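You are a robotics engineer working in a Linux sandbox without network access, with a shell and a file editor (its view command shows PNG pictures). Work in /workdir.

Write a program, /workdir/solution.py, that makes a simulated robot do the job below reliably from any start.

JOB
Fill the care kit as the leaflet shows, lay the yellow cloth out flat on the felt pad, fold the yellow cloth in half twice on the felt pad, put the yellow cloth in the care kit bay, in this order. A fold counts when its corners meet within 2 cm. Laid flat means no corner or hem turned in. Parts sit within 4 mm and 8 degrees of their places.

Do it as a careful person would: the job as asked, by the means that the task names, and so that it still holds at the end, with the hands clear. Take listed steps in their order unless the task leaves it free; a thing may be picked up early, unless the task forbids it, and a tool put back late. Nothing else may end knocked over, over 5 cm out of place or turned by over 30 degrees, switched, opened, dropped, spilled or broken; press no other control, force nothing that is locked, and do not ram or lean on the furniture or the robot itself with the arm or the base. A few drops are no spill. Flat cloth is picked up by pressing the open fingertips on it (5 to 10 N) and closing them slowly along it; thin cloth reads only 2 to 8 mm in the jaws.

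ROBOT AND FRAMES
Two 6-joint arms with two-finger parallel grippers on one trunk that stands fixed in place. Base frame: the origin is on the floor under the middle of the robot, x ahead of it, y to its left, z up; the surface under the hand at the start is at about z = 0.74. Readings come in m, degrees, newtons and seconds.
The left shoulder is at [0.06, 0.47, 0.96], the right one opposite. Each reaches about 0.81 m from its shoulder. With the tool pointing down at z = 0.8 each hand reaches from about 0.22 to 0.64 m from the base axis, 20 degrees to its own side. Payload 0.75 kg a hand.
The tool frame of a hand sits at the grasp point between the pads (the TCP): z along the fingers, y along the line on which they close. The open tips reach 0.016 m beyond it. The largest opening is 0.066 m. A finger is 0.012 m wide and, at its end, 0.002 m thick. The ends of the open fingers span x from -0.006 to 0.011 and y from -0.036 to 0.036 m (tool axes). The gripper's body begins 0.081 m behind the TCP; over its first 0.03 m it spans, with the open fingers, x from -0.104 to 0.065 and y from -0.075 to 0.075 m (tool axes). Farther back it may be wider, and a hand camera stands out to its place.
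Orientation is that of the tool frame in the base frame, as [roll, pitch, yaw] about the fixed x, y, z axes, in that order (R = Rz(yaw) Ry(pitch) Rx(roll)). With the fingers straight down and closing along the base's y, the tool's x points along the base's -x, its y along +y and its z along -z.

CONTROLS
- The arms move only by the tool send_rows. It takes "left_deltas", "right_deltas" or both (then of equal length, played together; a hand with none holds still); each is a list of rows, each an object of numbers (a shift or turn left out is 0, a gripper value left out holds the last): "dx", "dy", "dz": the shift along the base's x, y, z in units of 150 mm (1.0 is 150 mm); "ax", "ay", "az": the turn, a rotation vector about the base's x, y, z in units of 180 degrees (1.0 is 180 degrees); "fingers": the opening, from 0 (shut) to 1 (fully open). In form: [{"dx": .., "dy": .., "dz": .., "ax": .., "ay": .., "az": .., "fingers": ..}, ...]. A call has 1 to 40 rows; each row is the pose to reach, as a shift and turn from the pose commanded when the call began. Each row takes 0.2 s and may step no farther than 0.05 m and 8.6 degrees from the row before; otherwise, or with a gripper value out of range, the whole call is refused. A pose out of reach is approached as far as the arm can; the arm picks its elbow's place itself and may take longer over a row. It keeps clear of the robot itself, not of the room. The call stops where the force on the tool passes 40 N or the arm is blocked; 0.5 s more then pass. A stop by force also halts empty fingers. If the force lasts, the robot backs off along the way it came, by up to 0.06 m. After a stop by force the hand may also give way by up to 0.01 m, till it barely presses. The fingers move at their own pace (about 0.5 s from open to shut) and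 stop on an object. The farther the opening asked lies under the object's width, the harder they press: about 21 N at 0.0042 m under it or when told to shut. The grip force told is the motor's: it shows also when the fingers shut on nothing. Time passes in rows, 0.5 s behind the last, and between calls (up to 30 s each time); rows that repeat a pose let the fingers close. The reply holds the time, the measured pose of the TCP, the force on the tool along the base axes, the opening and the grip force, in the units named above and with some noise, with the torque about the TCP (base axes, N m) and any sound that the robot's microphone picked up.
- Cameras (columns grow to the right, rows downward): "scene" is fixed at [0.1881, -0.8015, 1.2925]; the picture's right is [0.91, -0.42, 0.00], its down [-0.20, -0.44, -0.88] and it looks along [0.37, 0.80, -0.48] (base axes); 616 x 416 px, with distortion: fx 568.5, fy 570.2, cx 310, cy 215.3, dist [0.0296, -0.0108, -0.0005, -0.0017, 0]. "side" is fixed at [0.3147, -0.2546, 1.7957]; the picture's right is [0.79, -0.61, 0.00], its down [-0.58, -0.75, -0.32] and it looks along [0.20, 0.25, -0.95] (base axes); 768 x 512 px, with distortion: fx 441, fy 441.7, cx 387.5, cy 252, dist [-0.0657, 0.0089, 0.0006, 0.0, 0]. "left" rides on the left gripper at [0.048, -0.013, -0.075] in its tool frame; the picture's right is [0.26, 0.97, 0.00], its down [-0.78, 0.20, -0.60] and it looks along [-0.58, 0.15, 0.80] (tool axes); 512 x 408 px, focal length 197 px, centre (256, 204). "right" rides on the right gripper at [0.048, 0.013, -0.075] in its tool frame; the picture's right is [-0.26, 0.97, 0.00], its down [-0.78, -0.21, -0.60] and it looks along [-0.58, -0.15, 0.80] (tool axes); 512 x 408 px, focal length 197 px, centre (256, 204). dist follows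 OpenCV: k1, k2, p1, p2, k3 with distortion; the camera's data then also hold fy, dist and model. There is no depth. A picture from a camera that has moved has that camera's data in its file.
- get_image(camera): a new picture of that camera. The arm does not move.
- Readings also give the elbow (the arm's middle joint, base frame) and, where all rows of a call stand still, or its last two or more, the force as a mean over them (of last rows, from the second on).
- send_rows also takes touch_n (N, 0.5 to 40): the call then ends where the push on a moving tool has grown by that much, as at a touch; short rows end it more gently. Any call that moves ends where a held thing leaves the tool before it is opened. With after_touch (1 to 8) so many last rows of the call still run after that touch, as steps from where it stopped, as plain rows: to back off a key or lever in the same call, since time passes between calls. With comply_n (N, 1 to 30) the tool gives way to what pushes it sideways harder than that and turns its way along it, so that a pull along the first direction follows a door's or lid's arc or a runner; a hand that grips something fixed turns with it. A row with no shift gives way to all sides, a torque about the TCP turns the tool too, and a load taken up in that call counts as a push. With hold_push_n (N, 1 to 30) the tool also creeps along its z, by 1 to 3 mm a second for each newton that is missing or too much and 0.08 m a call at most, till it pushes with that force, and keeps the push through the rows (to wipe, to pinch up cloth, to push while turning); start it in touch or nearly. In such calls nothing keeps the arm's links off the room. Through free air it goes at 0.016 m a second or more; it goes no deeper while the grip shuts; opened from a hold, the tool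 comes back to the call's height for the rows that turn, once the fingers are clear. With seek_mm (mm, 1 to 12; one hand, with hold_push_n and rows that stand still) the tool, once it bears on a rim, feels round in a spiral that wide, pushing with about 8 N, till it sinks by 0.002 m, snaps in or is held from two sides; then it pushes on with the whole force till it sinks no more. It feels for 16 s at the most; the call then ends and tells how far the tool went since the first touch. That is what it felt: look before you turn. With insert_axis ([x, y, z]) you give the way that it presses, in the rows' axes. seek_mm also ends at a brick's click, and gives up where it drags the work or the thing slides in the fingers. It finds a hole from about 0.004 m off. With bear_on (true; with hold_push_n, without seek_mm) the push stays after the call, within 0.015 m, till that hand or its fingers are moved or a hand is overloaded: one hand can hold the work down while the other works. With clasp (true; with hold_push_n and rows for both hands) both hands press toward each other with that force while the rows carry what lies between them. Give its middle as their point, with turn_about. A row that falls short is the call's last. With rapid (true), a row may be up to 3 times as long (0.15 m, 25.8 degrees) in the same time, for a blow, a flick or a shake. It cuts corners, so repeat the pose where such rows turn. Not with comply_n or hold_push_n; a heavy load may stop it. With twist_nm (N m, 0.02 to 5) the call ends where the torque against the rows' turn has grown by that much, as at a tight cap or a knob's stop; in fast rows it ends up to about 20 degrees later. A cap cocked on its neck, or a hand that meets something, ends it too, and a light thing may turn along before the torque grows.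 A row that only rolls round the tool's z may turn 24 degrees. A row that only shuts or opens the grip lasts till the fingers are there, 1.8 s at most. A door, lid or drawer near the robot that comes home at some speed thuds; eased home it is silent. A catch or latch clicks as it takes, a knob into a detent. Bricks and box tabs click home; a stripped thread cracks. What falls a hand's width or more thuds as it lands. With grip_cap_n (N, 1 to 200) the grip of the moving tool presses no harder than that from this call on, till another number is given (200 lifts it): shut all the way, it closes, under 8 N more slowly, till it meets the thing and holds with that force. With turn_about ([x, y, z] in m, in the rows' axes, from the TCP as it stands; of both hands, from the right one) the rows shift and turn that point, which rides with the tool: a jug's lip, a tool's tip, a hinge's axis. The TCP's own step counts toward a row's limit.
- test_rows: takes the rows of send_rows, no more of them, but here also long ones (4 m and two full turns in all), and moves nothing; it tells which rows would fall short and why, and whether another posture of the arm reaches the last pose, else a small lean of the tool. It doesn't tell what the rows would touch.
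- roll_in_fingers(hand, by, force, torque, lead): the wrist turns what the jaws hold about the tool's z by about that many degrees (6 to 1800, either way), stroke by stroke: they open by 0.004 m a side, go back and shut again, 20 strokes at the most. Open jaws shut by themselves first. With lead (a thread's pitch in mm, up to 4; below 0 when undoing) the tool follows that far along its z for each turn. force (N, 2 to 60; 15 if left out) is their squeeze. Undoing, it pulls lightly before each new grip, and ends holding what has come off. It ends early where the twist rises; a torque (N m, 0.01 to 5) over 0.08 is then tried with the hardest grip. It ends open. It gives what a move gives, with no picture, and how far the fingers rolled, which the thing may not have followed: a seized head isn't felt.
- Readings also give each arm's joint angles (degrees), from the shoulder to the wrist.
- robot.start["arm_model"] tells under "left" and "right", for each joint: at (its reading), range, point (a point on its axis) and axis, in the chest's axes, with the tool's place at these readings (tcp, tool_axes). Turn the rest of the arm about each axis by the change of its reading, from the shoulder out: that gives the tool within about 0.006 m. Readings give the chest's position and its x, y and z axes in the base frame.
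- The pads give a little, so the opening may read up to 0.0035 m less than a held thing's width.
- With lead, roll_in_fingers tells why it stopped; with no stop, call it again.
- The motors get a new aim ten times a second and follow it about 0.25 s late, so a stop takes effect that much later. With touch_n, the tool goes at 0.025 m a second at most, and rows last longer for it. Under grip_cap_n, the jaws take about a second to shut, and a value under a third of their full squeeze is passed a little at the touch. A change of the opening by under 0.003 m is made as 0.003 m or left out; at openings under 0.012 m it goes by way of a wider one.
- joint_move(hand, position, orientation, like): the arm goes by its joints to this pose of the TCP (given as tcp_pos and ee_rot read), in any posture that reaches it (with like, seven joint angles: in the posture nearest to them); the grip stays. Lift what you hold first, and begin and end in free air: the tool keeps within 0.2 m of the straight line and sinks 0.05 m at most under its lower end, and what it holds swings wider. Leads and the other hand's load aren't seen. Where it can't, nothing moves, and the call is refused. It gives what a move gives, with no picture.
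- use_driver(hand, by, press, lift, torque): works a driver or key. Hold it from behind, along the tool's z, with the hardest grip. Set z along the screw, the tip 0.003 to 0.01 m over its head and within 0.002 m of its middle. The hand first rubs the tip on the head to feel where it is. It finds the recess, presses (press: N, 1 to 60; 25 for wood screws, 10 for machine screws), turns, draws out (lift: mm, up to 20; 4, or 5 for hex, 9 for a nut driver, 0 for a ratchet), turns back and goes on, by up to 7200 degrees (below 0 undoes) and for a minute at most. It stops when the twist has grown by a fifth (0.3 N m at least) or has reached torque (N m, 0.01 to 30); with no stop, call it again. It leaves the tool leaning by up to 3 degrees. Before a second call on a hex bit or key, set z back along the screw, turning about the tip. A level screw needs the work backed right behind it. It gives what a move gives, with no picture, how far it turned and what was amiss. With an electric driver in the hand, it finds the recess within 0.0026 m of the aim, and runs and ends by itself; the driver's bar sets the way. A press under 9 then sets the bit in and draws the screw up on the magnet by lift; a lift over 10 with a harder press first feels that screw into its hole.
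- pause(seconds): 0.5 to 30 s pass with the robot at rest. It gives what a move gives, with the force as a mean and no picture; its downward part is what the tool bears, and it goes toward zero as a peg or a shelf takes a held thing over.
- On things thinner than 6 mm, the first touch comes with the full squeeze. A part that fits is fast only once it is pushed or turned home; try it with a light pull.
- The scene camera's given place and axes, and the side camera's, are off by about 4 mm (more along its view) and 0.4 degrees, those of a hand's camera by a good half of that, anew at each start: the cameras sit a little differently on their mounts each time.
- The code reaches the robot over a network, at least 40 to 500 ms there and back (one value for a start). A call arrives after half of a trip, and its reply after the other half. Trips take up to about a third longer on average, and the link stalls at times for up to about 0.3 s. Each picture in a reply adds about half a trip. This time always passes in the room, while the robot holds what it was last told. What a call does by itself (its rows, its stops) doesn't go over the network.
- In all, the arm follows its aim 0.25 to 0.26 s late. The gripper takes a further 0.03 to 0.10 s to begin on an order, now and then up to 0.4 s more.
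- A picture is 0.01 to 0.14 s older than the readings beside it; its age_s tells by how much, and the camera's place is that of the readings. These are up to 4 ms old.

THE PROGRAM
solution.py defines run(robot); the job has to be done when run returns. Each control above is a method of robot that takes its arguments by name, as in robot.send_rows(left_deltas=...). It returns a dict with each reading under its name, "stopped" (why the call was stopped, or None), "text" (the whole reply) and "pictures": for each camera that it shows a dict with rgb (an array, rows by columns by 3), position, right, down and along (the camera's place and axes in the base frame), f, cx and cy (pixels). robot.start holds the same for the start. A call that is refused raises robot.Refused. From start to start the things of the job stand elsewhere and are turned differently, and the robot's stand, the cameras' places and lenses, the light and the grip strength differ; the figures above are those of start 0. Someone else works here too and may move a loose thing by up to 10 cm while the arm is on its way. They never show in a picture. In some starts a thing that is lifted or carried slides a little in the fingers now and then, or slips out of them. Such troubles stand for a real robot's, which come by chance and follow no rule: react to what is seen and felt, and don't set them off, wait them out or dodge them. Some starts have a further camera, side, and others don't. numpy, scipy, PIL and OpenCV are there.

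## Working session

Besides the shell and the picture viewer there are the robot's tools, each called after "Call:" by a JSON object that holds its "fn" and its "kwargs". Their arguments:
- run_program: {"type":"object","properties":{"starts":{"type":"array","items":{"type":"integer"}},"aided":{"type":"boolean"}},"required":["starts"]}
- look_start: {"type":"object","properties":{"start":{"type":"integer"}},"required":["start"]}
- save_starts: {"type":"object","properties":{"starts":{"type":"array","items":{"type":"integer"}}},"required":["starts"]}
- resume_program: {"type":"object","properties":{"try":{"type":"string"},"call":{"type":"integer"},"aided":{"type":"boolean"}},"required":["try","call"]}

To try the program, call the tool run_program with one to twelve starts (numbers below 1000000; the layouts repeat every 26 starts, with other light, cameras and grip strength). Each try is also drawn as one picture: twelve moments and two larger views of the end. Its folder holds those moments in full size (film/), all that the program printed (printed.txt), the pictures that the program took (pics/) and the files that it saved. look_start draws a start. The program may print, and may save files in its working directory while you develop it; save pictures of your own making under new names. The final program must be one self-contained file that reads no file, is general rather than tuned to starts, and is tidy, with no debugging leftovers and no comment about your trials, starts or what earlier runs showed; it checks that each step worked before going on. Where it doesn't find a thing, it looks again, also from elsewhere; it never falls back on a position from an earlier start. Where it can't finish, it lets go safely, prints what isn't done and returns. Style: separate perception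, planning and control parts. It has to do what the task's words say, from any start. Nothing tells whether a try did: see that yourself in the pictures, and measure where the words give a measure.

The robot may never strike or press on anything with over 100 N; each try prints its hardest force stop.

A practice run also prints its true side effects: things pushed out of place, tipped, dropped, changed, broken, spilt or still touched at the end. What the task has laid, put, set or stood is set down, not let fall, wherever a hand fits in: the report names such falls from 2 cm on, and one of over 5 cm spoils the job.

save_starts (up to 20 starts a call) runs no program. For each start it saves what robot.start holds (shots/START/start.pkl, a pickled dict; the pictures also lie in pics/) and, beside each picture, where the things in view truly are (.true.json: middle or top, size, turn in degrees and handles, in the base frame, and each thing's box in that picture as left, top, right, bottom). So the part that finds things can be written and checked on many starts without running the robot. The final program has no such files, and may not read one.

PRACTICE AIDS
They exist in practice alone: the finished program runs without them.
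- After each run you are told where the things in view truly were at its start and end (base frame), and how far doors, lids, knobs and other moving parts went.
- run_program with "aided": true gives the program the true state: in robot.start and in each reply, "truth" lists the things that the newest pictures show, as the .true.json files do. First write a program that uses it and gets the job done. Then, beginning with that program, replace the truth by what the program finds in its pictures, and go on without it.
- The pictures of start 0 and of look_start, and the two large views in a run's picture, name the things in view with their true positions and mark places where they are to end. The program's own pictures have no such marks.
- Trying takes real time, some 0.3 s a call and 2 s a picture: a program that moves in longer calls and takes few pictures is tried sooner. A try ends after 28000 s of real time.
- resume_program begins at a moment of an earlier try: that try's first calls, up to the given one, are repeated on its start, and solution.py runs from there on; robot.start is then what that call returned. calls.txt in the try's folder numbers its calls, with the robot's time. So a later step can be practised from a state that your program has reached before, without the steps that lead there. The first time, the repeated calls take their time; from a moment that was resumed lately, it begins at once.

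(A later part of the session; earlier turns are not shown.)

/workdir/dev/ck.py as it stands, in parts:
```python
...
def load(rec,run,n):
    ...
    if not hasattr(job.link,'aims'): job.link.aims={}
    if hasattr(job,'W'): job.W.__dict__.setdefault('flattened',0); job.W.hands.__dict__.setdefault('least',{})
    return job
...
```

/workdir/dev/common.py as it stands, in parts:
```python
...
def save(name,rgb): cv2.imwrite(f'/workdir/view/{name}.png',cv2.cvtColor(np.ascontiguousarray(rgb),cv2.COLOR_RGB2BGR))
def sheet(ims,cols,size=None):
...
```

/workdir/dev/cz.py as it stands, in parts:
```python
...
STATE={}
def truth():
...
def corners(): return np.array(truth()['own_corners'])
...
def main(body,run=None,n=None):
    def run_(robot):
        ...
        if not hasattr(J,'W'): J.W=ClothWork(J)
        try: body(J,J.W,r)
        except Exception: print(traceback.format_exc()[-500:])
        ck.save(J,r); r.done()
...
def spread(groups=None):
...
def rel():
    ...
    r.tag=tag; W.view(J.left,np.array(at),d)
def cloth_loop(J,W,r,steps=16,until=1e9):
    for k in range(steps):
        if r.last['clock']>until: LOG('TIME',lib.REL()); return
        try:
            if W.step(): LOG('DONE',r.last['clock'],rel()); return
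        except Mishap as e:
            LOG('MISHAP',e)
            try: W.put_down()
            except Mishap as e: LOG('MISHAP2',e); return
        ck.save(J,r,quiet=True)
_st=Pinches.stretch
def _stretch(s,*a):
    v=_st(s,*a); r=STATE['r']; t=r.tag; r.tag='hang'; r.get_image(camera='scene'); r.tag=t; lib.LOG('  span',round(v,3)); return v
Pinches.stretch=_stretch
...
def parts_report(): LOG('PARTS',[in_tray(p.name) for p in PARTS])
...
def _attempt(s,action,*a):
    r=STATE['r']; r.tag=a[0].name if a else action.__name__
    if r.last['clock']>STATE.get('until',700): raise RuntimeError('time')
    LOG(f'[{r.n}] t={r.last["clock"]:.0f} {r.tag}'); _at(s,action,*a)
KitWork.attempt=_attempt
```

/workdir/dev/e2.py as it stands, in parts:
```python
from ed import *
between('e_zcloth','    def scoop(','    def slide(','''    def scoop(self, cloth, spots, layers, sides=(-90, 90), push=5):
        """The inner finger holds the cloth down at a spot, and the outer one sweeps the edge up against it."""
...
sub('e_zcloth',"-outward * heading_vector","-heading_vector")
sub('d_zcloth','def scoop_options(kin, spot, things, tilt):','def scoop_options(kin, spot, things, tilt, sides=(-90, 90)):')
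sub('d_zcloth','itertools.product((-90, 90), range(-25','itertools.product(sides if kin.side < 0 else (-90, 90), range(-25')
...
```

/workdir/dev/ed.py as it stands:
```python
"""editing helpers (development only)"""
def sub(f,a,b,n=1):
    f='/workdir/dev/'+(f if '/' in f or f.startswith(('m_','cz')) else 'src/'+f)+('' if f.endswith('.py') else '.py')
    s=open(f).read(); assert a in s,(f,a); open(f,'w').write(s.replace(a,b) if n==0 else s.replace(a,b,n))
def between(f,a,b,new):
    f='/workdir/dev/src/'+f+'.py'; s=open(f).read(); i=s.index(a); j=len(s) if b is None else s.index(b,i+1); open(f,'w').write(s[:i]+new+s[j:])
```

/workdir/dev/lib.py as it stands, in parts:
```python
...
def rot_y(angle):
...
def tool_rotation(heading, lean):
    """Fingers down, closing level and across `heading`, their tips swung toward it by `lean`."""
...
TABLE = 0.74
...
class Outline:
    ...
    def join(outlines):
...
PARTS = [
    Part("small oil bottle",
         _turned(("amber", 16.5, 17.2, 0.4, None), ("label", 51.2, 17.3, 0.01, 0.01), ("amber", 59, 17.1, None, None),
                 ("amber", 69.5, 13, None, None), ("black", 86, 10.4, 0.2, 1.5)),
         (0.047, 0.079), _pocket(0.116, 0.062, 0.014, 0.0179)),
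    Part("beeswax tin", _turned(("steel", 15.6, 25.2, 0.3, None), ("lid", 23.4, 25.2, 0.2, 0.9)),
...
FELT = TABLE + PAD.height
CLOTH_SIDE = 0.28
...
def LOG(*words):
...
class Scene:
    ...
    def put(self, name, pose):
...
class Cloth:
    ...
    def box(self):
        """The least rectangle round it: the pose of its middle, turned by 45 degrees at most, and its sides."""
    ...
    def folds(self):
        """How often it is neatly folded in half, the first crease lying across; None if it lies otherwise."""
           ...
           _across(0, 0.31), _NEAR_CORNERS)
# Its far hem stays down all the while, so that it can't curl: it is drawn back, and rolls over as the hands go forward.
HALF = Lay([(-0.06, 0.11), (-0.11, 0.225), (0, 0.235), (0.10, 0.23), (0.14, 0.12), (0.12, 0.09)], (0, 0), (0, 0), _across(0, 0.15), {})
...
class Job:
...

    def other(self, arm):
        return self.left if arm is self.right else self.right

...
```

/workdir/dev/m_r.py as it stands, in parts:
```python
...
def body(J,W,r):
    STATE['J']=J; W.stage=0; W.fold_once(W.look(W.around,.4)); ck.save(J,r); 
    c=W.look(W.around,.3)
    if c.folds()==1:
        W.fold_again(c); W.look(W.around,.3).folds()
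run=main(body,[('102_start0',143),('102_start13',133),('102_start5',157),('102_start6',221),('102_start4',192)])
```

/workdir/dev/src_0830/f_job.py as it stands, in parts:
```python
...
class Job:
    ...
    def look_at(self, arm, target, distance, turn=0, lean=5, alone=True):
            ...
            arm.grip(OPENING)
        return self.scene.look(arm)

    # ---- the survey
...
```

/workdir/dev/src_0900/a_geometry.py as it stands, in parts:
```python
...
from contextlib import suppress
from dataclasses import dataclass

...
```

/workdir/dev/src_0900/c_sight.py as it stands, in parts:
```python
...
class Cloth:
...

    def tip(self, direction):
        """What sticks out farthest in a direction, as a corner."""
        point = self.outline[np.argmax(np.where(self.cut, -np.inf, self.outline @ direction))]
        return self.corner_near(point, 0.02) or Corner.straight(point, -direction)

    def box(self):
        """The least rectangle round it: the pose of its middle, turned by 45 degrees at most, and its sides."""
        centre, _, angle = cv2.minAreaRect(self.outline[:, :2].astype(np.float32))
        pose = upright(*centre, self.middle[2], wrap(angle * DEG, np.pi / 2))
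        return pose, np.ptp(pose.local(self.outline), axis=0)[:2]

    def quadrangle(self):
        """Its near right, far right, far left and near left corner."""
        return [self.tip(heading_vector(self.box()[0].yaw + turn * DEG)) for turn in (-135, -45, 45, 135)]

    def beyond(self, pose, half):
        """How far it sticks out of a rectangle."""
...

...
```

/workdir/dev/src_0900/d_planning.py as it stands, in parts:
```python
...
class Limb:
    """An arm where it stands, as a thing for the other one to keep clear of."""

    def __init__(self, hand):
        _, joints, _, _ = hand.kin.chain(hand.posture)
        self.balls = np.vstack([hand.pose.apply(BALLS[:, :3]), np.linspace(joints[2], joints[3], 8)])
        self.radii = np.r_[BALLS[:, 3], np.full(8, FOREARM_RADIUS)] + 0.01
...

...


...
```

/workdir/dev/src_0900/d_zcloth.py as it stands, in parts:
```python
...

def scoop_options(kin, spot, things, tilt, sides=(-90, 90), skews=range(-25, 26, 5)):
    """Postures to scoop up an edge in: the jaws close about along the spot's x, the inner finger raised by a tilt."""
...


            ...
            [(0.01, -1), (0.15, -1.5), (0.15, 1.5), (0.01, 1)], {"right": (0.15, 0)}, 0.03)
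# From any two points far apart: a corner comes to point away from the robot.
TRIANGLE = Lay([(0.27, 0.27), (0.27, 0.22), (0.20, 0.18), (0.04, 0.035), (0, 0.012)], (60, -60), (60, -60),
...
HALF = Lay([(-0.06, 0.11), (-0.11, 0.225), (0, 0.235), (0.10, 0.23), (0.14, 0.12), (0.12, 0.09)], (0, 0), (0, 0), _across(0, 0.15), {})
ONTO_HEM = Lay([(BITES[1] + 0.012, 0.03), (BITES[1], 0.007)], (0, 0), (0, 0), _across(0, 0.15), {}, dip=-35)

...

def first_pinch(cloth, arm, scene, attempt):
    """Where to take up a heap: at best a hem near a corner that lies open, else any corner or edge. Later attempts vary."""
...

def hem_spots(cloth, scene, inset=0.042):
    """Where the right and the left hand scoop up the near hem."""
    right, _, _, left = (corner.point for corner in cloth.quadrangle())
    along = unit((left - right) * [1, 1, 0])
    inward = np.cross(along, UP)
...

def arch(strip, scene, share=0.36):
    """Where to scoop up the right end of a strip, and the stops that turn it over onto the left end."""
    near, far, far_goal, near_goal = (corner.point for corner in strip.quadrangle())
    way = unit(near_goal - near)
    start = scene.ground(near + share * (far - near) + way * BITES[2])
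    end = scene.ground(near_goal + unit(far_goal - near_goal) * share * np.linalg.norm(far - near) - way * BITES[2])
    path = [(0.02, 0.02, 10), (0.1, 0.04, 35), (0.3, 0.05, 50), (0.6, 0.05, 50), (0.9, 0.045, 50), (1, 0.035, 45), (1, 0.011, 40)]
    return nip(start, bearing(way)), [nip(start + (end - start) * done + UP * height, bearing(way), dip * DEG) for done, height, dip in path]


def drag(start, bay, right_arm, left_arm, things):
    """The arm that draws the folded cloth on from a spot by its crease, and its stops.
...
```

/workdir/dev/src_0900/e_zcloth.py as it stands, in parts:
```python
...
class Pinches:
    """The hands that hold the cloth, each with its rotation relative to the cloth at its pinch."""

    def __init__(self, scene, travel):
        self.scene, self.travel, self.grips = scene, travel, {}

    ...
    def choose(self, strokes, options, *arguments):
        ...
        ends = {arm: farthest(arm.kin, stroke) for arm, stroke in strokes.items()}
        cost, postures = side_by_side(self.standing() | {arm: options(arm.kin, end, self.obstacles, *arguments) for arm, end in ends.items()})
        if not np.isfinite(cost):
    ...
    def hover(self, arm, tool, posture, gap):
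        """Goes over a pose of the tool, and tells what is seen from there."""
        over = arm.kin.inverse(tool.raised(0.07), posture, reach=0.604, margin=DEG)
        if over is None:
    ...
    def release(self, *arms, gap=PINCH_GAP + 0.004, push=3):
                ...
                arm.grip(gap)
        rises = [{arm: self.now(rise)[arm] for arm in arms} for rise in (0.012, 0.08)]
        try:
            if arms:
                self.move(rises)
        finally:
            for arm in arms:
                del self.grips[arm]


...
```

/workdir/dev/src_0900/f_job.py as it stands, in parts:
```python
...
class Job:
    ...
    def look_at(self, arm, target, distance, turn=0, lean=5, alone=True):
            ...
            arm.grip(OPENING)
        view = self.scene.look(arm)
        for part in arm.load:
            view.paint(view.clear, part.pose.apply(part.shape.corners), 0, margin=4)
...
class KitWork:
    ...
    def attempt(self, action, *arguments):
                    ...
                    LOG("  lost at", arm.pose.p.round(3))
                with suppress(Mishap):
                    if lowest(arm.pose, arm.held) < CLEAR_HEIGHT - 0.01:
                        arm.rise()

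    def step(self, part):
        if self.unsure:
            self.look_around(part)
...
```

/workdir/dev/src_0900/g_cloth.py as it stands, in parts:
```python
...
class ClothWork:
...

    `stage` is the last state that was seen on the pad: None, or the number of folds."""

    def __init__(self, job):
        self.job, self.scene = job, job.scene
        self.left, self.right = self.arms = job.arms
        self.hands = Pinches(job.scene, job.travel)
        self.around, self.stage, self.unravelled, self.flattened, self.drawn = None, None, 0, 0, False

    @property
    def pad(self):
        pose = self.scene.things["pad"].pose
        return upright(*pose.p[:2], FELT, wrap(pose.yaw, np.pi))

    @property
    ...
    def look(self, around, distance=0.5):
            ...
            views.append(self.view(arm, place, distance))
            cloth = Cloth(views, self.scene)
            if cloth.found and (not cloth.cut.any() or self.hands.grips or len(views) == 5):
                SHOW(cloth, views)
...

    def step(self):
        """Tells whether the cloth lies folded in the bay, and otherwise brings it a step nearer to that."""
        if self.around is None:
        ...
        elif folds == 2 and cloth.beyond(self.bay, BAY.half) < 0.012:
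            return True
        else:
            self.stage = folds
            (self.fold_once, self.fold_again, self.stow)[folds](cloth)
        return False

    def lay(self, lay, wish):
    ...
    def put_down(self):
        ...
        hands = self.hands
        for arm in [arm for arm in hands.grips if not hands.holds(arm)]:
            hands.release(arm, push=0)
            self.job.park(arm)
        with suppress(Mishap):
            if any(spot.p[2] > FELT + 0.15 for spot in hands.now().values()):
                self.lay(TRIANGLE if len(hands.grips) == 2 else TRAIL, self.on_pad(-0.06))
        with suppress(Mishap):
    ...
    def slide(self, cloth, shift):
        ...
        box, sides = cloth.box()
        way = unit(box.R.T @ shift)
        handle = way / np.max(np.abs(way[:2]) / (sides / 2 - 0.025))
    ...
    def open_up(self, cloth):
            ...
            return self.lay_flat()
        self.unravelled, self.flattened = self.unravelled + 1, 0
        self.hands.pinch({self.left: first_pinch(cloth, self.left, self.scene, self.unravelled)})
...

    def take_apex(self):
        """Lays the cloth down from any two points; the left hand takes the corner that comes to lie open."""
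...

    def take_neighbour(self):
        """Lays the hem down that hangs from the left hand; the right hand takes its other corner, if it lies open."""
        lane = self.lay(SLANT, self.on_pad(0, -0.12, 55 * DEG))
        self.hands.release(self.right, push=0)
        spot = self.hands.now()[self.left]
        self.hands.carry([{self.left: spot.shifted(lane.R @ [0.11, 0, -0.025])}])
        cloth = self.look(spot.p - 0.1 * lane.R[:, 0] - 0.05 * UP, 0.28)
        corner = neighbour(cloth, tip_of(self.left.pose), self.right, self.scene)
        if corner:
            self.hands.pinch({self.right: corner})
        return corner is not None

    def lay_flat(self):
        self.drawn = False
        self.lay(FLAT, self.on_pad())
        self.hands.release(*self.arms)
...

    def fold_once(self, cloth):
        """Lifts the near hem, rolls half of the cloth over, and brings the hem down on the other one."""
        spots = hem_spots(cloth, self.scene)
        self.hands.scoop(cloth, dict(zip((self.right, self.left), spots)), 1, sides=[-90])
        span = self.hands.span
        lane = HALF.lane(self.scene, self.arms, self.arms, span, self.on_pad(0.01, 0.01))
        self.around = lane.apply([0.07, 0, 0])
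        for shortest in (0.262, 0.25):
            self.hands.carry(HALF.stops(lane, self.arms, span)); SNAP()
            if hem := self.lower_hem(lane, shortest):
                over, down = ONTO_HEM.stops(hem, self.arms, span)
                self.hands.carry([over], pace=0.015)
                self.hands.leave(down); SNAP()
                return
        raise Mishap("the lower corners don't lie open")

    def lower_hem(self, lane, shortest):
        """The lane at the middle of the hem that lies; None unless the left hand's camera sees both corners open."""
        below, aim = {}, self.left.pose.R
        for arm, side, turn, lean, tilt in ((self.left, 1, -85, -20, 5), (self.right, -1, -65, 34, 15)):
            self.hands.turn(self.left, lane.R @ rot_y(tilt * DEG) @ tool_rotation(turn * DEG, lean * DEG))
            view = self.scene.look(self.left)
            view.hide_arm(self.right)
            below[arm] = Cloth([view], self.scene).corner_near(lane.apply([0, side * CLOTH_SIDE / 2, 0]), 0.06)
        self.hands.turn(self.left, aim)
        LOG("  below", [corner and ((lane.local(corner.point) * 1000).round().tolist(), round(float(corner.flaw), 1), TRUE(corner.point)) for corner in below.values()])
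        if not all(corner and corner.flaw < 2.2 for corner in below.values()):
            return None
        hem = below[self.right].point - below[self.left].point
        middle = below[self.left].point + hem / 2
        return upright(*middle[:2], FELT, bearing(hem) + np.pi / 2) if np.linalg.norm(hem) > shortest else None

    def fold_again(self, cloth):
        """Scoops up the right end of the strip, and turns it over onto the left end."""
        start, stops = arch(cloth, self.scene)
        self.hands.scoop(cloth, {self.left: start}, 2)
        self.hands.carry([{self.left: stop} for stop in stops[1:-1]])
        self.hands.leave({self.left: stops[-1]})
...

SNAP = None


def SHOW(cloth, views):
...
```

```bash
cd /workdir/dev; PYTHONPATH=. python e.py && cat > e.py <<'EOF'
from ed import *
sub('f_job','''        return self.scene.look(arm)
''','''        return self.look(arm)

    def look(self, arm):
        """A view past what the hand holds."""
        view = self.scene.look(arm)
        for part in arm.load:
            view.paint(view.clear, part.pose.apply(part.shape.corners), 0, margin=4)
        return view
''')
sub('f_job','''        view = self.scene.look(arm)
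        names =''','''        view = self.job.look(arm)
        names =''')

# ---- sight
between('c_sight','    def tip(self, direction):','    def box(self):','''    def tip(self, direction):
        """What sticks out farthest in a direction, as a corner."""
        point = self.outline[np.argmax(np.where(self.cut, -np.inf, self.outline @ direction))]
        return self.corner_near(point, 0.02) or Corner.straight(point, -direction)

    def squared(self, corner, frame):
        """Where two edges along a frame's axes meet, going by their parts beyond a corner's tip, which may be curled."""
        points, meeting = frame.local(self.outline[~self.cut]), frame.local(corner.point)
        offsets = np.abs(points - meeting)
        for across, along in ((0, 1), (1, 0)):
            edge = (np.abs(offsets[:, along] - 0.043) < 0.018) & (offsets[:, across] < 0.024)
            if edge.sum() > 10:
                meeting[across] = np.median(points[edge, across])
        return frame.apply(meeting)

''')
sub('c_sight','''    def beyond(self, pose, half):''','''    def rectangle(self):
        """The points of its quadrangle, squared."""
        return [self.squared(corner, self.box()[0]) for corner in self.quadrangle()]

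    def beyond(self, pose, half):''')

# ---- planning
sub('d_planning','''    """An arm where it stands, as a thing for the other one to keep clear of."""

    def __init__(self, hand):
        _, joints, _, _ = hand.kin.chain(hand.posture)
        self.balls = np.vstack([hand.pose.apply(BALLS[:, :3]), np.linspace(joints[2], joints[3], 8)])''','''    """An arm where it stands, or that much lower, as a thing for the other one to keep clear of."""

    def __init__(self, hand, lower=0.0):
        _, joints, _, _ = hand.kin.chain(hand.posture)
        self.balls = np.vstack([hand.pose.apply(BALLS[:, :3]), np.linspace(joints[2], joints[3], 8)]) - UP * lower''')
sub('d_zcloth','''def scoop_options(kin, spot, things, tilt, sides=(-90, 90), skews=range(-25, 26, 5)):''','''def scoop_options(kin, spot, things, tilt, sides=(-90, 90), skews=range(-25, 26, 5)):''')
sub('d_zcloth','ONTO_HEM = Lay([(BITES[1] + 0.012, 0.03), (BITES[1], 0.007)]','ONTO_HEM = Lay([(0.024, 0.03), (0.012, 0.007)]')
between('d_zcloth','def arch(','def drag(','''def arch(strip, scene, share=0.36):
    """Where to scoop up the right end of a strip, and the stops that turn it over onto the left end."""
    near, far, far_goal, near_goal = strip.rectangle()
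    way = unit((near_goal - near) * [1, 1, 0])
    start = nip(scene.ground(near + share * (far - near) + way * BITES[2]), bearing(way))
    end = near_goal + unit(far_goal - near_goal) * share * np.linalg.norm(far - near) - way * (BITES[2] + 0.003)
    path = [(0.02, 0.02, 10), (0.1, 0.04, 35), (0.3, 0.05, 50), (0.6, 0.05, 50), (0.9, 0.045, 50), (1, 0.035, 45), (1, 0.011, 40)]
    return start, [nip(start.p + (scene.ground(end) - start.p) * done + UP * height, start.yaw, dip * DEG) for done, height, dip in path]


''')
sub('d_zcloth','''    right, _, _, left = (corner.point for corner in cloth.quadrangle())
    along''','''    right, _, _, left = cloth.rectangle()
    along''')

# ---- control
sub('e_zcloth','''        cost, postures = side_by_side(self.standing() | {arm: options(arm.kin, end, self.obstacles, *arguments) for arm, end in ends.items()})''',
'''        things = self.obstacles + [Limb(arm, lower=self.HOVER - 0.02) for arm in self.grips]
        cost, postures = side_by_side(self.standing() | {arm: options(arm.kin, end, things, *arguments) for arm, end in ends.items()})''')
sub('e_zcloth','tool.raised(0.07), posture','tool.raised(self.HOVER), posture')
sub('e_zcloth','''relative to the cloth at its pinch."""
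''','''relative to the cloth at its pinch."""

    HOVER = 0.07
''')
sub('e_zcloth','''        rises = [{arm: self.now(rise)[arm] for arm in arms} for rise in (0.012, 0.08)]
        try:
            if arms:
                self.move(rises)
        finally:
            for arm in arms:
                del self.grips[arm]
''','''        with suppress(Mishap):
            if arms:
                self.move([{arm: self.now(rise)[arm] for arm in arms} for rise in (0.012, 0.08)])
        for arm in arms:
            del self.grips[arm]
''')
EOF
PYTHONPATH=. python e.py; python - <<'EOF'
import re,glob
for f in sorted(glob.glob('/workdir/runs/102*/log.txt')):
    t=open(f).read()
    for m in re.finditer(r'  pinch left (\S+) (\[.*?\]) (\[.*?\]) gap (\S+)\n(.*?)(?=  pinch|\Z)',t,re.S):
        tip=re.search(r'tip (\[.*?\])',m[5]); sp=re.search(r'span (\S+)',m[5])
        print(f.split('/')[3][4:],m[1],m[2],m[4],'tip' if tip else 'span', tip[1] if tip else sp and sp[1]) if tip else 0
EOF
```

```text
start0 None [-61, 8, -6] 0.0016 tip [ 0.05 -0.03 -0.  ]
start0 None [-8, 43, -4] 0.0024 tip [ 0.13 -0.04 -0.  ]
start0 1.1 [0, -22, -5] 0.0026 tip [ 0.13 -0.01  0.  ]
start1 None [-49, 41, -4] 0.0022 tip [ 0.08  0.02 -0.  ]
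start1 0.2 [19, -2, -13] 0.0037 tip [ 0.15 -0.03  0.  ]
start1 None [44, 15, -15] 0.005 tip [0.22 0.02 0.  ]
start1 None [-31, 4, -1] 0.004 tip [ 0.21 -0.06  0.  ]
start1 None [-18, -19, -2] 0.0071 tip [ 0.21 -0.    0.  ]
start1 1.7 [-68, 62, -12] 0.009 tip [ 0.34  0.01 -0.  ]
start1 None [41, 22, -3] 0.0028 tip [ 0.15 -0.02 -0.  ]
start1 None [38, 106, -11] 0.0028 tip [ 0.07  0.03 -0.  ]
start1 0.2 [39, -23, -23] 0.0025 tip [-0.01  0.01 -0.  ]
start10 None [-59, 18, -6] 0.0014 tip [ 0.07 -0.03 -0.  ]
start10 None [-3, -27, -25] 0.0034 tip [ 0.09 -0.03 -0.  ]
start10 None [2, 53, -1] 0.0027 tip [ 0.06 -0.01 -0.  ]
start13 None [-53, 30, -7] 0.0086 tip [ 0.09 -0.02 -0.  ]
start13 None [38, -2, -4] 0.0019 tip [ 0.02  0.01 -0.  ]
start16 None [-37, 3, -4] 0.0043 tip [ 0.09 -0.02  0.  ]
start16 0.3 [22, -4, -18] 0.0028 tip [ 0.02 -0.03 -0.  ]
start16 None [-35, 9, 0] 0.0074 tip [0.24 0.   0.  ]
start16 None [-44, 45, -4] 0.0105 tip [ 0.21 -0.02  0.  ]
start16 2.8 [-6, -4, -1] 0.0053 tip [ 0.21 -0.06  0.  ]
start16 0.9 [-12, 30, 0] 0.0099 tip [ 0.27 -0.07  0.  ]
start16 None [-22, 38, -1] 0.0077 tip [ 0.28 -0.09  0.  ]
start2 None [29, -27, -20] 0.0066 tip [ 0.08 -0.    0.  ]
start2 0.5 [19, 0, -24] 0.0021 tip [ 0.17 -0.   -0.  ]
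start2 None [36, -19, -7] 0.0021 tip [ 0.25  0.04 -0.  ]
start2 None [39, 42, -4] 0.0066 tip [ 0.24 -0.01 -0.  ]
start2 None [-1, 40, -1] 0.0046 tip [ 0.22  0.02 -0.  ]
start2 0.3 [-16, -13, -22] 0.0032 tip [ 0.07 -0.04 -0.  ]
start2 1.8 [-2, 26, -4] 0.0024 tip [ 0.03 -0.03  0.  ]
start2 0.4 [24, -1, -15] 0.0038 tip [ 0.14  0.04 -0.  ]
start3 None [-48, 24, -4] 0.0023 tip [ 0.08 -0.03 -0.  ]
start4 None [-55, 1, -4] 0.0022 tip [ 0.06 -0.   -0.  ]
start4 0.3 [23, 0, -15] 0.0033 tip [-0.01 -0.   -0.  ]
start5 None [-62, 31, -6] 0.0038 tip [ 0.09 -0.03 -0.  ]
start5 None [8, -39, -6] 0.0019 tip [ 0.01  0.06 -0.  ]
start5 0.7 [25, -8, -9] 0.0038 tip [0.14 0.07 0.  ]
start5 1.2 [35, 11, -39] 0.0032 tip [ 0.02 -0.07  0.  ]
start6 None [-65, 34, -5] 0.0015 tip [ 0.06 -0.    0.  ]
start6 0.3 [15, 0, -20] 0.003 tip [ 0.03 -0.06  0.  ]
start8 None [-57, 7, -6] 0.0013 tip [ 0.07 -0.04  0.  ]
start8 None [29, 35, -1] 0.0021 tip [ 0.06 -0.07 -0.  ]
start8 None [9, -43, -3] 0.0083 tip [ 0.07  0.04 -0.  ]
start9 None [-57, 15, -8] 0.0013 tip [ 0.06 -0.01 -0.  ]
start9 0.3 [26, 8, -18] 0.003 tip [ 0.02  0.05 -0.  ]
start9 0.5 [19, 9, -8] 0.002 tip [ 0.16 -0.   -0.  ]
start9 None [-64, 81, -1] 0.0022 tip [0.17 0.06 0.  ]
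```

```bash
cd /workdir/dev; cat common.py | head -30; python - <<'EOF'
import re,glob,cv2,sys
sys.path.insert(0,'.')
from common import save,sheet
ims=[]
for d in sorted(glob.glob('/workdir/runs/102*')+glob.glob('/workdir/runs/101*')):
    t=open(d+'/log.txt').read()
    shows=sorted(int(f[-8:-4]) for f in glob.glob(d+'/show_*.png'))
    for m in re.finditer(r'\[(\d+)\] t=\d+ lay_flat',t):
        n=[s for s in shows if s>int(m[1])]
        if n and n[0]<int(m[1])+30:
            im=cv2.imread(f'{d}/show_{n[0]:04d}.png')[...,::-1].copy(); im=cv2.resize(im,(230,230)); cv2.putText(im,d.split('/')[-1].replace('start',''),(2,225),0,.45,(255,255,255),1); ims.append(im)
print(len(ims)); save('a',sheet(ims,8))
EOF
```

```text
import pickle, json, numpy as np, cv2, glob, os
def load(s):
    return pickle.load(open(f'/workdir/shots/{s}/start.pkl','rb'))
def truth(s):
    d={}
    for f in glob.glob(f'/workdir/shots/{s}/pics/*.true.json'):
        for t in json.load(open(f))['things']: d[t['name']]=t
    return d
def save(name,rgb): cv2.imwrite(f'/workdir/view/{name}.png',cv2.cvtColor(np.ascontiguousarray(rgb),cv2.COLOR_RGB2BGR))
def sheet(ims,cols,size=None):
    if size: ims=[cv2.resize(i,size,interpolation=cv2.INTER_AREA) for i in ims]
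    h=max(i.shape[0] for i in ims); w=max(i.shape[1] for i in ims)
    rows=(len(ims)+cols-1)//cols
    out=np.zeros((rows*h,cols*w,3),np.uint8)
    for k,i in enumerate(ims):
        if i.ndim==2: i=np.dstack([i]*3)
        out[(k//cols)*h:(k//cols)*h+i.shape[0],(k%cols)*w:(k%cols)*w+i.shape[1]]=i
    return out
18
```

View /workdir/view/a.png

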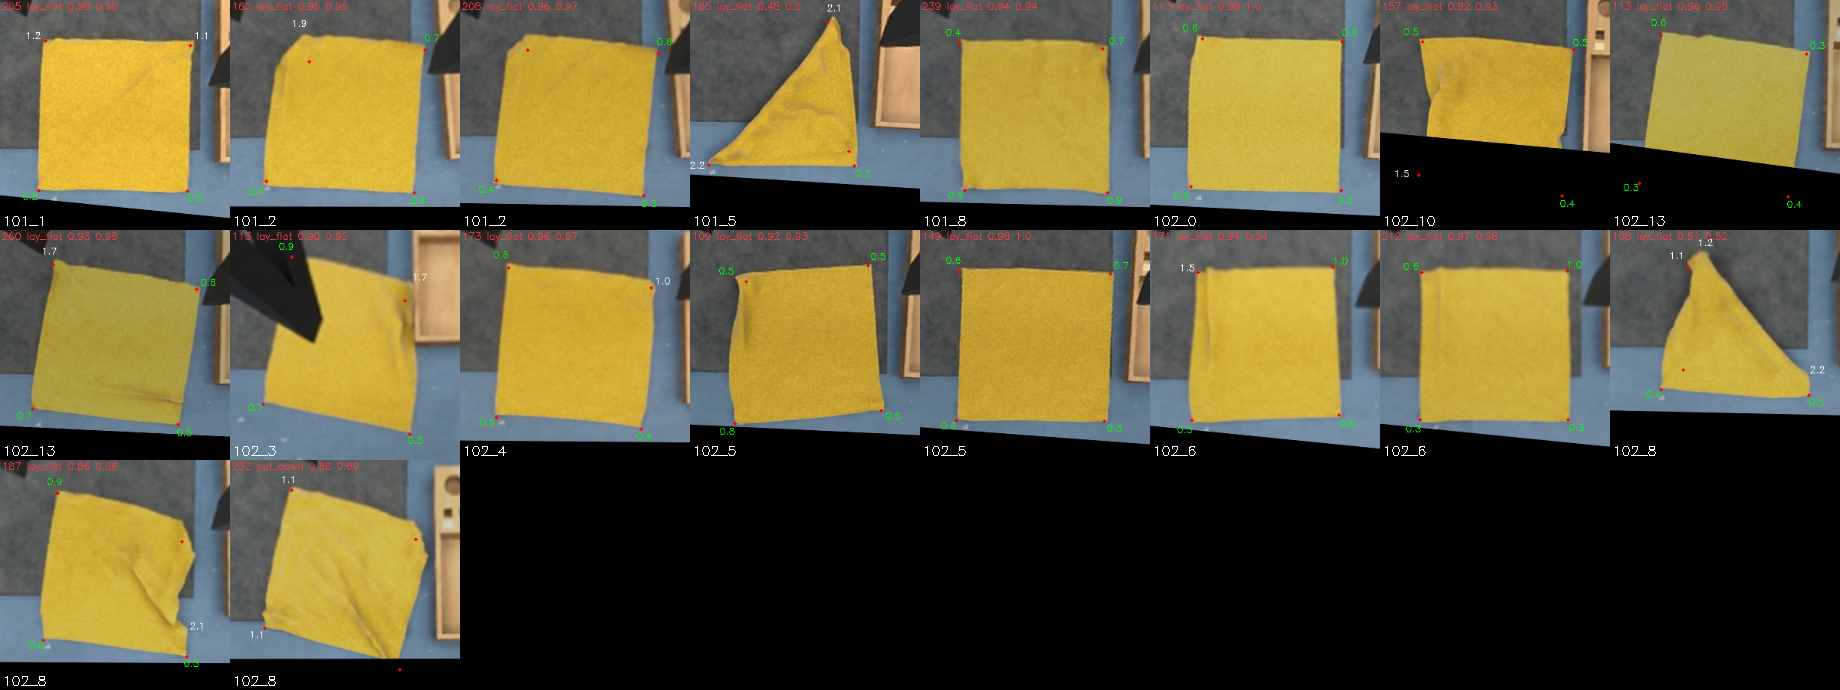

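```bash
cd /workdir/dev; cat > e.py <<'EOF'
from ed import *
sub('d_zcloth','''# From any two points far apart''','''# The same where it hangs short.
SHORT_TRAIL = replace(TRAIL, path=[(0, 0.31), (0.03, 0.23), (0.16, 0.12), (0.26, 0.08)])
# From any two points far apart''')
sub('d_zcloth','''def first_pinch(''','''def hem_end(cloth, lane, arm, scene):
    """The tip in reach that is nearest to the end of a hem laid down along the left of a lane."""
    tips = [cloth.tip(heading_vector(lane.yaw + turn * DEG)) for turn in (135, 180, 210, 240)]
    return next((tip for tip in tips if pinch_cost(arm, tip, scene) < 25), tips[0])


def first_pinch(''')
between('g_cloth','        self.unravelled, self.flattened = self.unravelled + 1, 0','    def take_apex(','''        self.unravel(cloth)
        self.lay_flat()

    def unravel(self, cloth):
        """Passes from hold to hold, till the hands have two neighbouring corners."""
        self.unravelled, self.flattened = self.unravelled + 1, 0
        self.hands.pinch({self.left: first_pinch(cloth, self.left, self.scene, self.unravelled)})
        self.take_lowest()
        for _ in range(4):
            self.take_apex()
            for _ in range(3):
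                is_open, is_spread = self.take_neighbour()
                if is_open:
                    return
                if not is_spread:
                    break
        raise Mishap("no two neighbouring corners are found")

    def take_lowest(self):
        """Trails the cloth down from the left hand; the right hand takes the end that lands first."""
        for lay in (TRAIL, SHORT_TRAIL):
            self.job.park(self.right)
            lane = self.lay(lay, upright(0.28, 0, TABLE, 82 * DEG))
            for last in (False, True):
                tip = self.look(lane.apply([0.08, 0, 0]), 0.28).tip(-lane.R[:, 0])
                LOG("  tip", lane.local(tip.point).round(2), round(tip.flaw, 1), round(pinch_cost(self.right, tip, self.scene), 1))
                if pinch_cost(self.right, tip, self.scene) < 25:
                    return self.hands.pinch({self.right: tip})
                short = 0.12 - lane.local(tip.point)[0]
                if last or short < 0.02:
                    break
                self.hands.carry([{self.left: self.hands.now()[self.left].shifted(lane.R[:, 0] * short)}])
        raise Mishap("the end of the cloth is out of reach")

''')
between('g_cloth','    def take_neighbour(','    def lay_flat(','''    def take_neighbour(self):
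        """Lays the hem down that hangs from the left hand; the right hand takes its other end.

        Tells whether that was an open corner, and whether the cloth lay spread."""
        lane = self.lay(SLANT, self.on_pad(0, -0.12, 55 * DEG))
        self.hands.release(self.right, push=0)
        spot = self.hands.now()[self.left]
        self.hands.carry([{self.left: spot.shifted(lane.R @ [0.11, 0, -0.025])}])
        cloth = self.look(spot.p - 0.1 * lane.R[:, 0] - 0.05 * UP, 0.28)
        corner = neighbour(cloth, tip_of(self.left.pose), self.right, self.scene)
        LOG("  spread", round(cloth.area / CLOTH_SIDE ** 2, 2), corner is not None)
        self.hands.pinch({self.right: corner or hem_end(cloth, lane, self.right, self.scene)})
        return corner is not None, cloth.area > 0.45 * CLOTH_SIDE ** 2

''')
sub('g_cloth','way = unit(box.R.T @ shift)','way = unit(self.pad.R.T @ shift)')
sub('g_cloth','''            cloth = Cloth(views, self.scene)
            if cloth.found and (not''','''            if views[-1].registered["tray"] is False and not self.hands.grips:
                self.job.find_tray()
            cloth = Cloth(views, self.scene)
            if cloth.found and (not''')
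EOF
PYTHONPATH=. python e.py; head -30 src/a_geometry.py; sed -i 's/^from dataclasses import dataclass$/from dataclasses import dataclass, replace/' src/a_geometry.py; python build.py
cat > t50.py <<'EOF'
from off import *
import re
lib.LOG=lambda *a:None
for run in sorted(glob.glob('/workdir/runs/102_*')):
    run=run.split('/')[-1]; J,L=job(run); txt=open(f'/workdir/runs/{run}/log.txt').read(); out=[]
    for m in re.finditer(r'\[(\d+)\] t=\d+ take_neighbour',txt):
        n=int(m[1]); es=[e for e in L if e['n']>n and e['tag']=='take_neighbour' and e['cam']=='right']
        if not es or es[0]['n']>n+25: continue
        v=view(J,es[0]); v.hide_arm(J.left); c=Cloth([v],J.scene); out.append((n,round(c.area/.0784,2)))
    print(run,out,J.scene.things['pad'].pose.p.round(3),J.scene.things['tray'].pose.p.round(3),round(J.scene.things['tray'].pose.yaw/DEG),J.scene.table_edge)
EOF
PYTHONPATH=.:$PYTHONPATH python t50.py
```

```text
import itertools
import re
from contextlib import suppress
from dataclasses import dataclass

import cv2
import numpy as np
from scipy import ndimage
from scipy.optimize import linear_sum_assignment
from scipy.spatial.distance import cdist
from scipy.spatial.transform import Rotation

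# ======================================================================================
# Geometry and kinematics
# ======================================================================================

UP = np.array([0.0, 0.0, 1.0])
DEG = np.pi / 180


def unit(v):
    v = np.asarray(v, float)
    return v / (np.linalg.norm(v, axis=-1, keepdims=True) + 1e-12)


def wrap(angle, period=2 * np.pi):
    return (angle + period / 2) % period - period / 2


def _plane_turn(angle, i, j):
102_start0 [(75, 0.72), (264, 0.31), (317, 0.35)] [0.551 0.218 0.74 ] [ 0.497 -0.109  0.74 ] -5 0.17300000000000004
102_start1 [(75, 0.32), (265, 0.55), (315, 0.7), (363, 0.62)] [0.555 0.165 0.74 ] [ 0.507 -0.142  0.74 ] 0 0.17800000000000005
102_start10 [(115, 0.76), (201, 0.44)] [0.556 0.267 0.74 ] [ 0.484 -0.045  0.74 ] -2 0.17900000000000005
102_start13 [(73, 0.65), (220, 0.65)] [0.607 0.211 0.74 ] [ 0.562 -0.127  0.74 ] -1 0.18800000000000006
102_start16 [(87, 0.67)] [0.559 0.256 0.74 ] [ 0.515 -0.07   0.74 ] 4 0.17800000000000005
102_start2 [(94, 0.25), (254, 0.66), (306, 0.33), (358, 0.45)] [0.552 0.272 0.74 ] [ 0.494 -0.061  0.74 ] 5 0.17500000000000004
102_start3 [(74, 0.73)] [0.56  0.363 0.74 ] [0.577 0.033 0.74 ] 1 0.18000000000000005
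102_start4 [(81, 0.75), (134, 0.65)] [0.559 0.265 0.74 ] [ 0.48  -0.076  0.74 ] 1 0.18000000000000005
102_start5 [(73, 0.68), (271, 0.34), (323, 0.31), (380, 0.62)] [0.557 0.209 0.74 ] [ 0.516 -0.101  0.74 ] -3 0.17800000000000005
102_start6 [(78, 0.46), (134, 0.62)] [0.552 0.165 0.74 ] [ 0.542 -0.154  0.74 ] 0 0.17500000000000004
102_start8 [(71, 0.36), (151, 0.35), (276, 0.57)] [0.557 0.261 0.74 ] [ 0.499 -0.072  0.74 ] 1 0.17800000000000005
102_start9 [(95, 0.41), (144, 0.26), (200, 0.27)] [0.555 0.369 0.74 ] [0.493 0.057 0.74 ] -3 0.17700000000000005
```

```bash
cd /workdir/dev; cat > t51.py <<'EOF'
from off import *
lib.LOG=lambda *a:None
READY=Lay([(BITES[1], 0.005)], (0, 0), (0, 0), lib._across(0, 0.28), {}, turns=[0])
for run in ['102_start0','102_start1','102_start10','102_start13','102_start16','102_start2','102_start3','102_start9']:
    J,L=job(run); J.link.readings=L[-1]['read']; W=ClothWork(J); S=J.scene
    for a in J.arms: a.kin.limits[0,1]=78*DEG
    for p in PARTS: S.put(p.name,S.things['tray'].pose@p.seat)
    goal=READY.lane(S,W.arms,W.arms,.2,W.on_pad())
    def cost(pose):
        sp={J.right:pose@nip([.021,-.098,0],0),J.left:pose@nip([.021,.098,0],0)}
        return round(side_by_side({a:scoop_options(a.kin,s,S.others('pad'),1.4*DEG,[-90]) for a,s in sp.items()})[0],1)
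    lane=HALF.lane(S,W.arms,W.arms,.196,W.on_pad(.01,.01))
    print(run,W.on_pad().p.round(3),'goal',goal.p.round(3),cost(goal),[cost(W.on_pad(x,y)) for x,y in ((0,0),(.02,0),(0,.02),(.02,.02),(.04,.04))],'half',lane.p.round(3),round(lane.yaw/DEG))
EOF
PYTHONPATH=.:$PYTHONPATH python t51.py
```

```text
102_start0 [0.39  0.189 0.743] goal [0.39  0.189 0.743] 1.9 [np.float64(1.9), np.float64(2.1), np.float64(2.1), np.float64(3.1), np.float64(10.6)] half [0.4   0.199 0.743] 0
102_start1 [0.394 0.137 0.743] goal [0.394 0.137 0.743] 1.8 [np.float64(1.8), np.float64(1.8), np.float64(1.8), np.float64(1.8), np.float64(2.3)] half [0.404 0.147 0.743] 0
102_start10 [0.395 0.238 0.743] goal [0.395 0.238 0.743] 15.2 [np.float64(15.2), inf, inf, inf, inf] half [0.405 0.228 0.743] 0
102_start13 [0.446 0.183 0.743] goal [0.446 0.183 0.743] 4.4 [np.float64(4.4), np.float64(9.9), np.float64(5.8), np.float64(12.4), inf] half [0.446 0.193 0.743] 0
102_start16 [0.397 0.228 0.743] goal [0.397 0.228 0.743] 8.0 [np.float64(8.0), np.float64(17.1), np.float64(8.1), np.float64(17.8), inf] half [0.407 0.228 0.743] -1
102_start2 [0.391 0.241 0.743] goal [0.381 0.241 0.743] 7.1 [np.float64(12.5), inf, np.float64(14.4), inf, inf] half [0.401 0.231 0.743] 1
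102_start3 [0.398 0.335 0.743] goal [0.298 0.285 0.74 ] 3.3 [inf, inf, inf, inf, inf] half [0.388 0.225 0.743] 5
102_start9 [0.394 0.339 0.743] goal [0.294 0.289 0.74 ] 5.2 [inf, inf, inf, inf, inf] half [0.354 0.219 0.74 ] 15
```

```bash
cd /workdir/dev; cat > e.py <<'EOF'
from ed import *
sub('d_zcloth','''# Its far hem stays down''','''# Where it may lie flat for both hands to reach its near hem.
IN_REACH = Lay([(BITES[1] + 0.01, 0)], (0, 0), (0, 0), _across(0, CLOTH_SIDE), {}, turns=range(1))
# Its far hem stays down''')
between('g_cloth','    def fold_once(','    def fold_again(','''    def fold_once(self, cloth):
        """Lifts the near hem, rolls half of the cloth over, and brings the hem down on the other one."""
        spots = hem_spots(cloth, self.scene)
        middle, span = (spots[0].p + spots[1].p) / 2, np.linalg.norm(spots[0].p - spots[1].p)
        if min(scoop_options(self.right.kin, spots[0], self.hands.obstacles, 1.4 * DEG)[1], default=np.inf) > 20:
            goal = IN_REACH.lane(self.scene, self.arms, self.arms, span, self.on_pad(-0.05))
            return self.slide(cloth, (goal.apply([BITES[1], 0, 0]) - middle) * [1, 1, 0])
        self.hands.scoop(cloth, dict(zip((self.right, self.left), spots)), 1, sides=[-90])
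        span, aside = self.hands.span, np.clip(self.on_pad().local(middle)[1], 0, 0.04)
        lane = HALF.lane(self.scene, self.arms, self.arms, span, self.on_pad(0.01, aside))
        self.around = lane.apply([0.07, 0, 0])
        for shortest in (0.262, 0.25):
            self.hands.carry(HALF.stops(lane, self.arms, span))
            if hem := self.lower_hem(lane, shortest):
                over, down = ONTO_HEM.stops(hem, self.arms, span)
                self.hands.carry([over], pace=0.015)
                return self.hands.leave(down)
        raise Mishap("the lower corners don't lie open")

    def lower_hem(self, lane, shortest):
        """The lane at the middle of the hem that lies; None unless the left hand's camera sees both corners open."""
        ends, aim = [], self.left.pose.R
        for side, turn, lean, tilt in ((1, -85, -20, 5), (-1, -65, 34, 15)):
            self.hands.turn(self.left, lane.R @ rot_y(tilt * DEG) @ tool_rotation(turn * DEG, lean * DEG))
            view = self.scene.look(self.left)
            view.hide_arm(self.right)
            cloth = Cloth([view], self.scene)
            corner = cloth.corner_near(lane.apply([0, side * CLOTH_SIDE / 2, 0]), 0.06)
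            LOG("  below", corner and ((lane.local(corner.point) * 1000).round().tolist(), round(float(corner.flaw), 1), TRUE(corner.point), TRUE(cloth.squared(corner, lane))))
            if corner and corner.flaw < 3:
                ends.append(cloth.squared(corner, lane))
        self.hands.turn(self.left, aim)
        if len(ends) < 2 or np.linalg.norm(ends[0] - ends[1]) < shortest:
            return None
        return upright(*np.mean(ends, axis=0)[:2], FELT, bearing(ends[0] - ends[1]) - np.pi / 2)

''')
sub('e_zcloth','; SNAP()','; SNAP()')
sub('g_cloth','''SNAP = None

''','''def SNAP():
    pass

''')
sub('g_cloth','''    def step(self):
        """Tells''','''    def finish(self):
        """Works till the cloth lies folded in the bay, or the time for it is up."""
        deadline = self.job.clock + self.PATIENCE
        while not self.stowed and self.job.clock < deadline:
            try:
                self.step()
            except Mishap as mishap:
                LOG("MISHAP", mishap)
                self.put_down()

    def step(self):
        """Tells''')
sub('g_cloth','"""Tells whether the cloth lies folded in the bay, and otherwise brings it a step nearer to that."""','"""Sees whether the cloth lies folded in the bay, and otherwise brings it a step nearer to that."""')
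sub('g_cloth','''            return True
        else:''','''            self.stowed = True
        else:''')
sub('g_cloth','''[folds](cloth)
        return False
''','''[folds](cloth)
''')
sub('g_cloth','''or the number of folds."""
''','''or the number of folds."""

    PATIENCE = 2400     # seconds
''')
sub('g_cloth','''self.drawn = None, None, 0, 0, False''','''self.drawn = None, None, 0, 0, False
        self.stowed = False''')
sub('g_cloth','''        for arm in [arm for arm in hands.grips if not hands.holds(arm)]:
            hands.release(arm, push=0)
            self.job.park(arm)
        with suppress(Mishap):
''','''        for arm in [arm for arm in hands.grips if not hands.holds(arm)]:
            hands.release(arm, push=0)
        with suppress(Mishap):
            for arm in [arm for arm in self.arms if hands.grips and arm not in hands.grips]:
                self.job.park(arm)
''')
sub('f_job','''    def other(self, arm):''','''    @property
    def clock(self):
        return self.link.readings["clock"]

    def other(self, arm):''')
open('/workdir/dev/src/h_run.py','w').write('''

# ======================================================================================
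# The job as a whole
# ======================================================================================


def run(robot):
    job = Job(robot)
    kit, cloth = KitWork(job), ClothWork(job)
    try:
        job.survey()
        kit.fill()
        cloth.finish()
        kit.fill()
    except Mishap as mishap:
        print(f"Given up: {mishap}.")
    for arm in job.arms:
        with suppress(Mishap):
            job.park(arm)
    undone = [f"the {part.name} is not in its pocket" for part in kit.missing]
    undone += ["the cloth does not lie folded twice in the bay"] * (not cloth.stowed)
    print("Not done: " + "; ".join(undone) + "." if undone else "Done.")
''')
sub('cz','''def cloth_loop(J,W,r,steps=16,until=1e9):
    for k in range(steps):
        if r.last['clock']>until: LOG('TIME',lib.REL()); return
        try:
            if W.step(): LOG('DONE',r.last['clock'],rel()); return
        except Mishap as e:
            LOG('MISHAP',e)
            try: W.put_down()
            except Mishap as e: LOG('MISHAP2',e); return
        ck.save(J,r,quiet=True)
''','''class TimeUp(Exception): pass
def late(extra=0):
    if STATE['r'].last['clock']>STATE.get('until',700)+extra: LOG('TIME',lib.REL()); raise TimeUp()
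_step=ClothWork.step
def step(s):
    ck.save(s.job,STATE['r']); late(0 if s.stage is None else STATE.get('grace',60)); _step(s)
    if s.stowed: LOG('DONE',s.job.clock,lib.REL())
ClothWork.step=step
_lay=ClothWork.lay
def lay(s,*a):
    late(); return _lay(s,*a)
ClothWork.lay=lay
def snap():
    r=STATE['r']; t=r.tag; r.tag='snap'; r.get_image(camera='scene'); r.tag=t
    if truth(): LOG('  snap',[(tip_of(a.pose)*1000).round().tolist() for a in STATE['J'].arms],(corners()*1000).round().astype(int).tolist(),r.last['left_finger_gap'],r.last['right_finger_gap'])
lib.SNAP=snap
''')
sub('cz',"        try: body(J,J.W,r)\n","        STATE['J']=J\n        try: body(J,J.W,r)\n        except TimeUp: print('time up')\n")
sub('cz',"""    if r.last['clock']>STATE.get('until',700): raise RuntimeError('time')
""","""    late(100)
""")
sub('cz',"""_st=Pinches.stretch
def _stretch(s,*a):
    v=_st(s,*a); r=STATE['r']; t=r.tag; r.tag='hang'; r.get_image(camera='scene'); r.tag=t; lib.LOG('  span',round(v,3)); return v""","""_st=Pinches.stretch
def _stretch(s,*a):
    v=_st(s,*a); lib.LOG('  span',round(v,3)); return v""")
EOF
PYTHONPATH=. python e.py; sed -i "s/job.W.__dict__.setdefault('flattened',0); job.W.hands.__dict__.setdefault('least',{})/job.W.__dict__.setdefault('stowed',False)/" ck.py; cat > m_all.py <<'EOF'
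import sys; sys.path.insert(0,'/workdir/dev')
import cz
from cz import *
STATE['until']=900
def body(J,W,r):
    J.survey(); K=J.K=KitWork(J); LOG('survey done',r.last['clock'],r.n)
    try:
        K.fill(); cz.parts_report(); LOG('FILLED',J.clock,[p.name for p in K.missing])
        W.finish(); K.fill()
        for a in J.arms: J.park(a)
    finally:
        print('missing',[p.name for p in K.missing],'stage',W.stage,W.stowed); r.get_image(camera='scene'); cz.parts_report()
run=main(body)
EOF
python build.py m_all.py; python -m pyflakes lib.py 2>&1 | head; python - <<'EOF'
import sys; sys.path.insert(0,'/workdir/dev')
import cz
print('ok')
EOF
sed -n '/def put_down/,/def slide/p' src/g_cloth.py; (PYTHONPATH=.:$PYTHONPATH timeout 500 python t40b.py 9 12 2>&1 | tail -8); cat t40b.py | head -30
```

```text
python3.13: No module named pyflakes
ok
    def put_down(self):
        """Lets go of the cloth, after lowering it if it hangs."""
        hands = self.hands
        for arm in [arm for arm in hands.grips if not hands.holds(arm)]:
            hands.release(arm, push=0)
        with suppress(Mishap):
            for arm in [arm for arm in self.arms if hands.grips and arm not in hands.grips]:
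                self.job.park(arm)
            if any(spot.p[2] > FELT + 0.15 for spot in hands.now().values()):
                self.lay(TRIANGLE if len(hands.grips) == 2 else TRAIL, self.on_pad(-0.06))
        with suppress(Mishap):
            if any(spot.p[2] > FELT + 0.04 for spot in hands.now().values()):
                hands.carry([{arm: spot.raised(FELT + 0.03 - spot.p[2]) for arm, spot in hands.now().items()}])
        hands.release(*hands.grips, push=0)

    def slide(self, cloth, shift):
 9 [0. 0.] 0.6s | r30:1+1 l25:1+1 | r15:1+1 l50:2+5 | r40:2+1 | r45:2+4 | l40:1+1 | l35:1+2 | l55:7+7 | l30:0+4  14.7
12 [-0.022 -0.011] 0.9s | r60:6+4 | r35:1+2 | r25:1+0 | r15:1+2 | r55:2+3 | r40:2+5 | r35:2+3 | r30:1+3  3.5
from t40 import *
A.held=None
for s in map(int,sys.argv[1:]):
    th,tray=world(s); t0=time.time()
    sh=plan_tray_shift(arms,PARTS,tray,[t for n,t in th.items() if n!='tray']); msg=f'{s:2d} {sh.round(3)[:2]} {time.time()-t0:.1f}s '
    tray=tray.shifted(sh); th['tray']=Thing(TRAY,tray)
    for p in PARTS:
        goal=tray@p.seat; msg+='| '
        for k in range(3):
            things=[t for n,t in th.items() if n!=p.name]; r=plan_carry(arms,p,th[p.name].pose,goal,things)
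            if r is None: msg+='NONE '; break
            a,relay=r; b=plan_place(a,p,[relay or goal],things,PICK_SPARE if relay else PLACE_SPARE); msg+=f'{a.arm.hand[0]}{a.hold[2]:.0f}:{a.cost:.0f}+{b.cost:.0f} '
            a.arm.held=Thing(p.shape,a.tool.inverse()@th[p.name].pose)
            for g in (a,b):
                q=a.arm.kin.inverse(aloft(a.arm,g.tool),g.posture,reach=.604,margin=DEG)
                if q is None or np.abs(q-g.posture).max()>60*DEG: msg+=f'!{q if q is None else (q/DEG).round()[3:]}'
            a.arm.held=None
            th[p.name]=Thing(p.shape,relay or goal)
            if relay is None: break
        th[p.name]=Thing(p.shape,goal)
    print(msg,round(time.time()-t0,1),flush=True)
```

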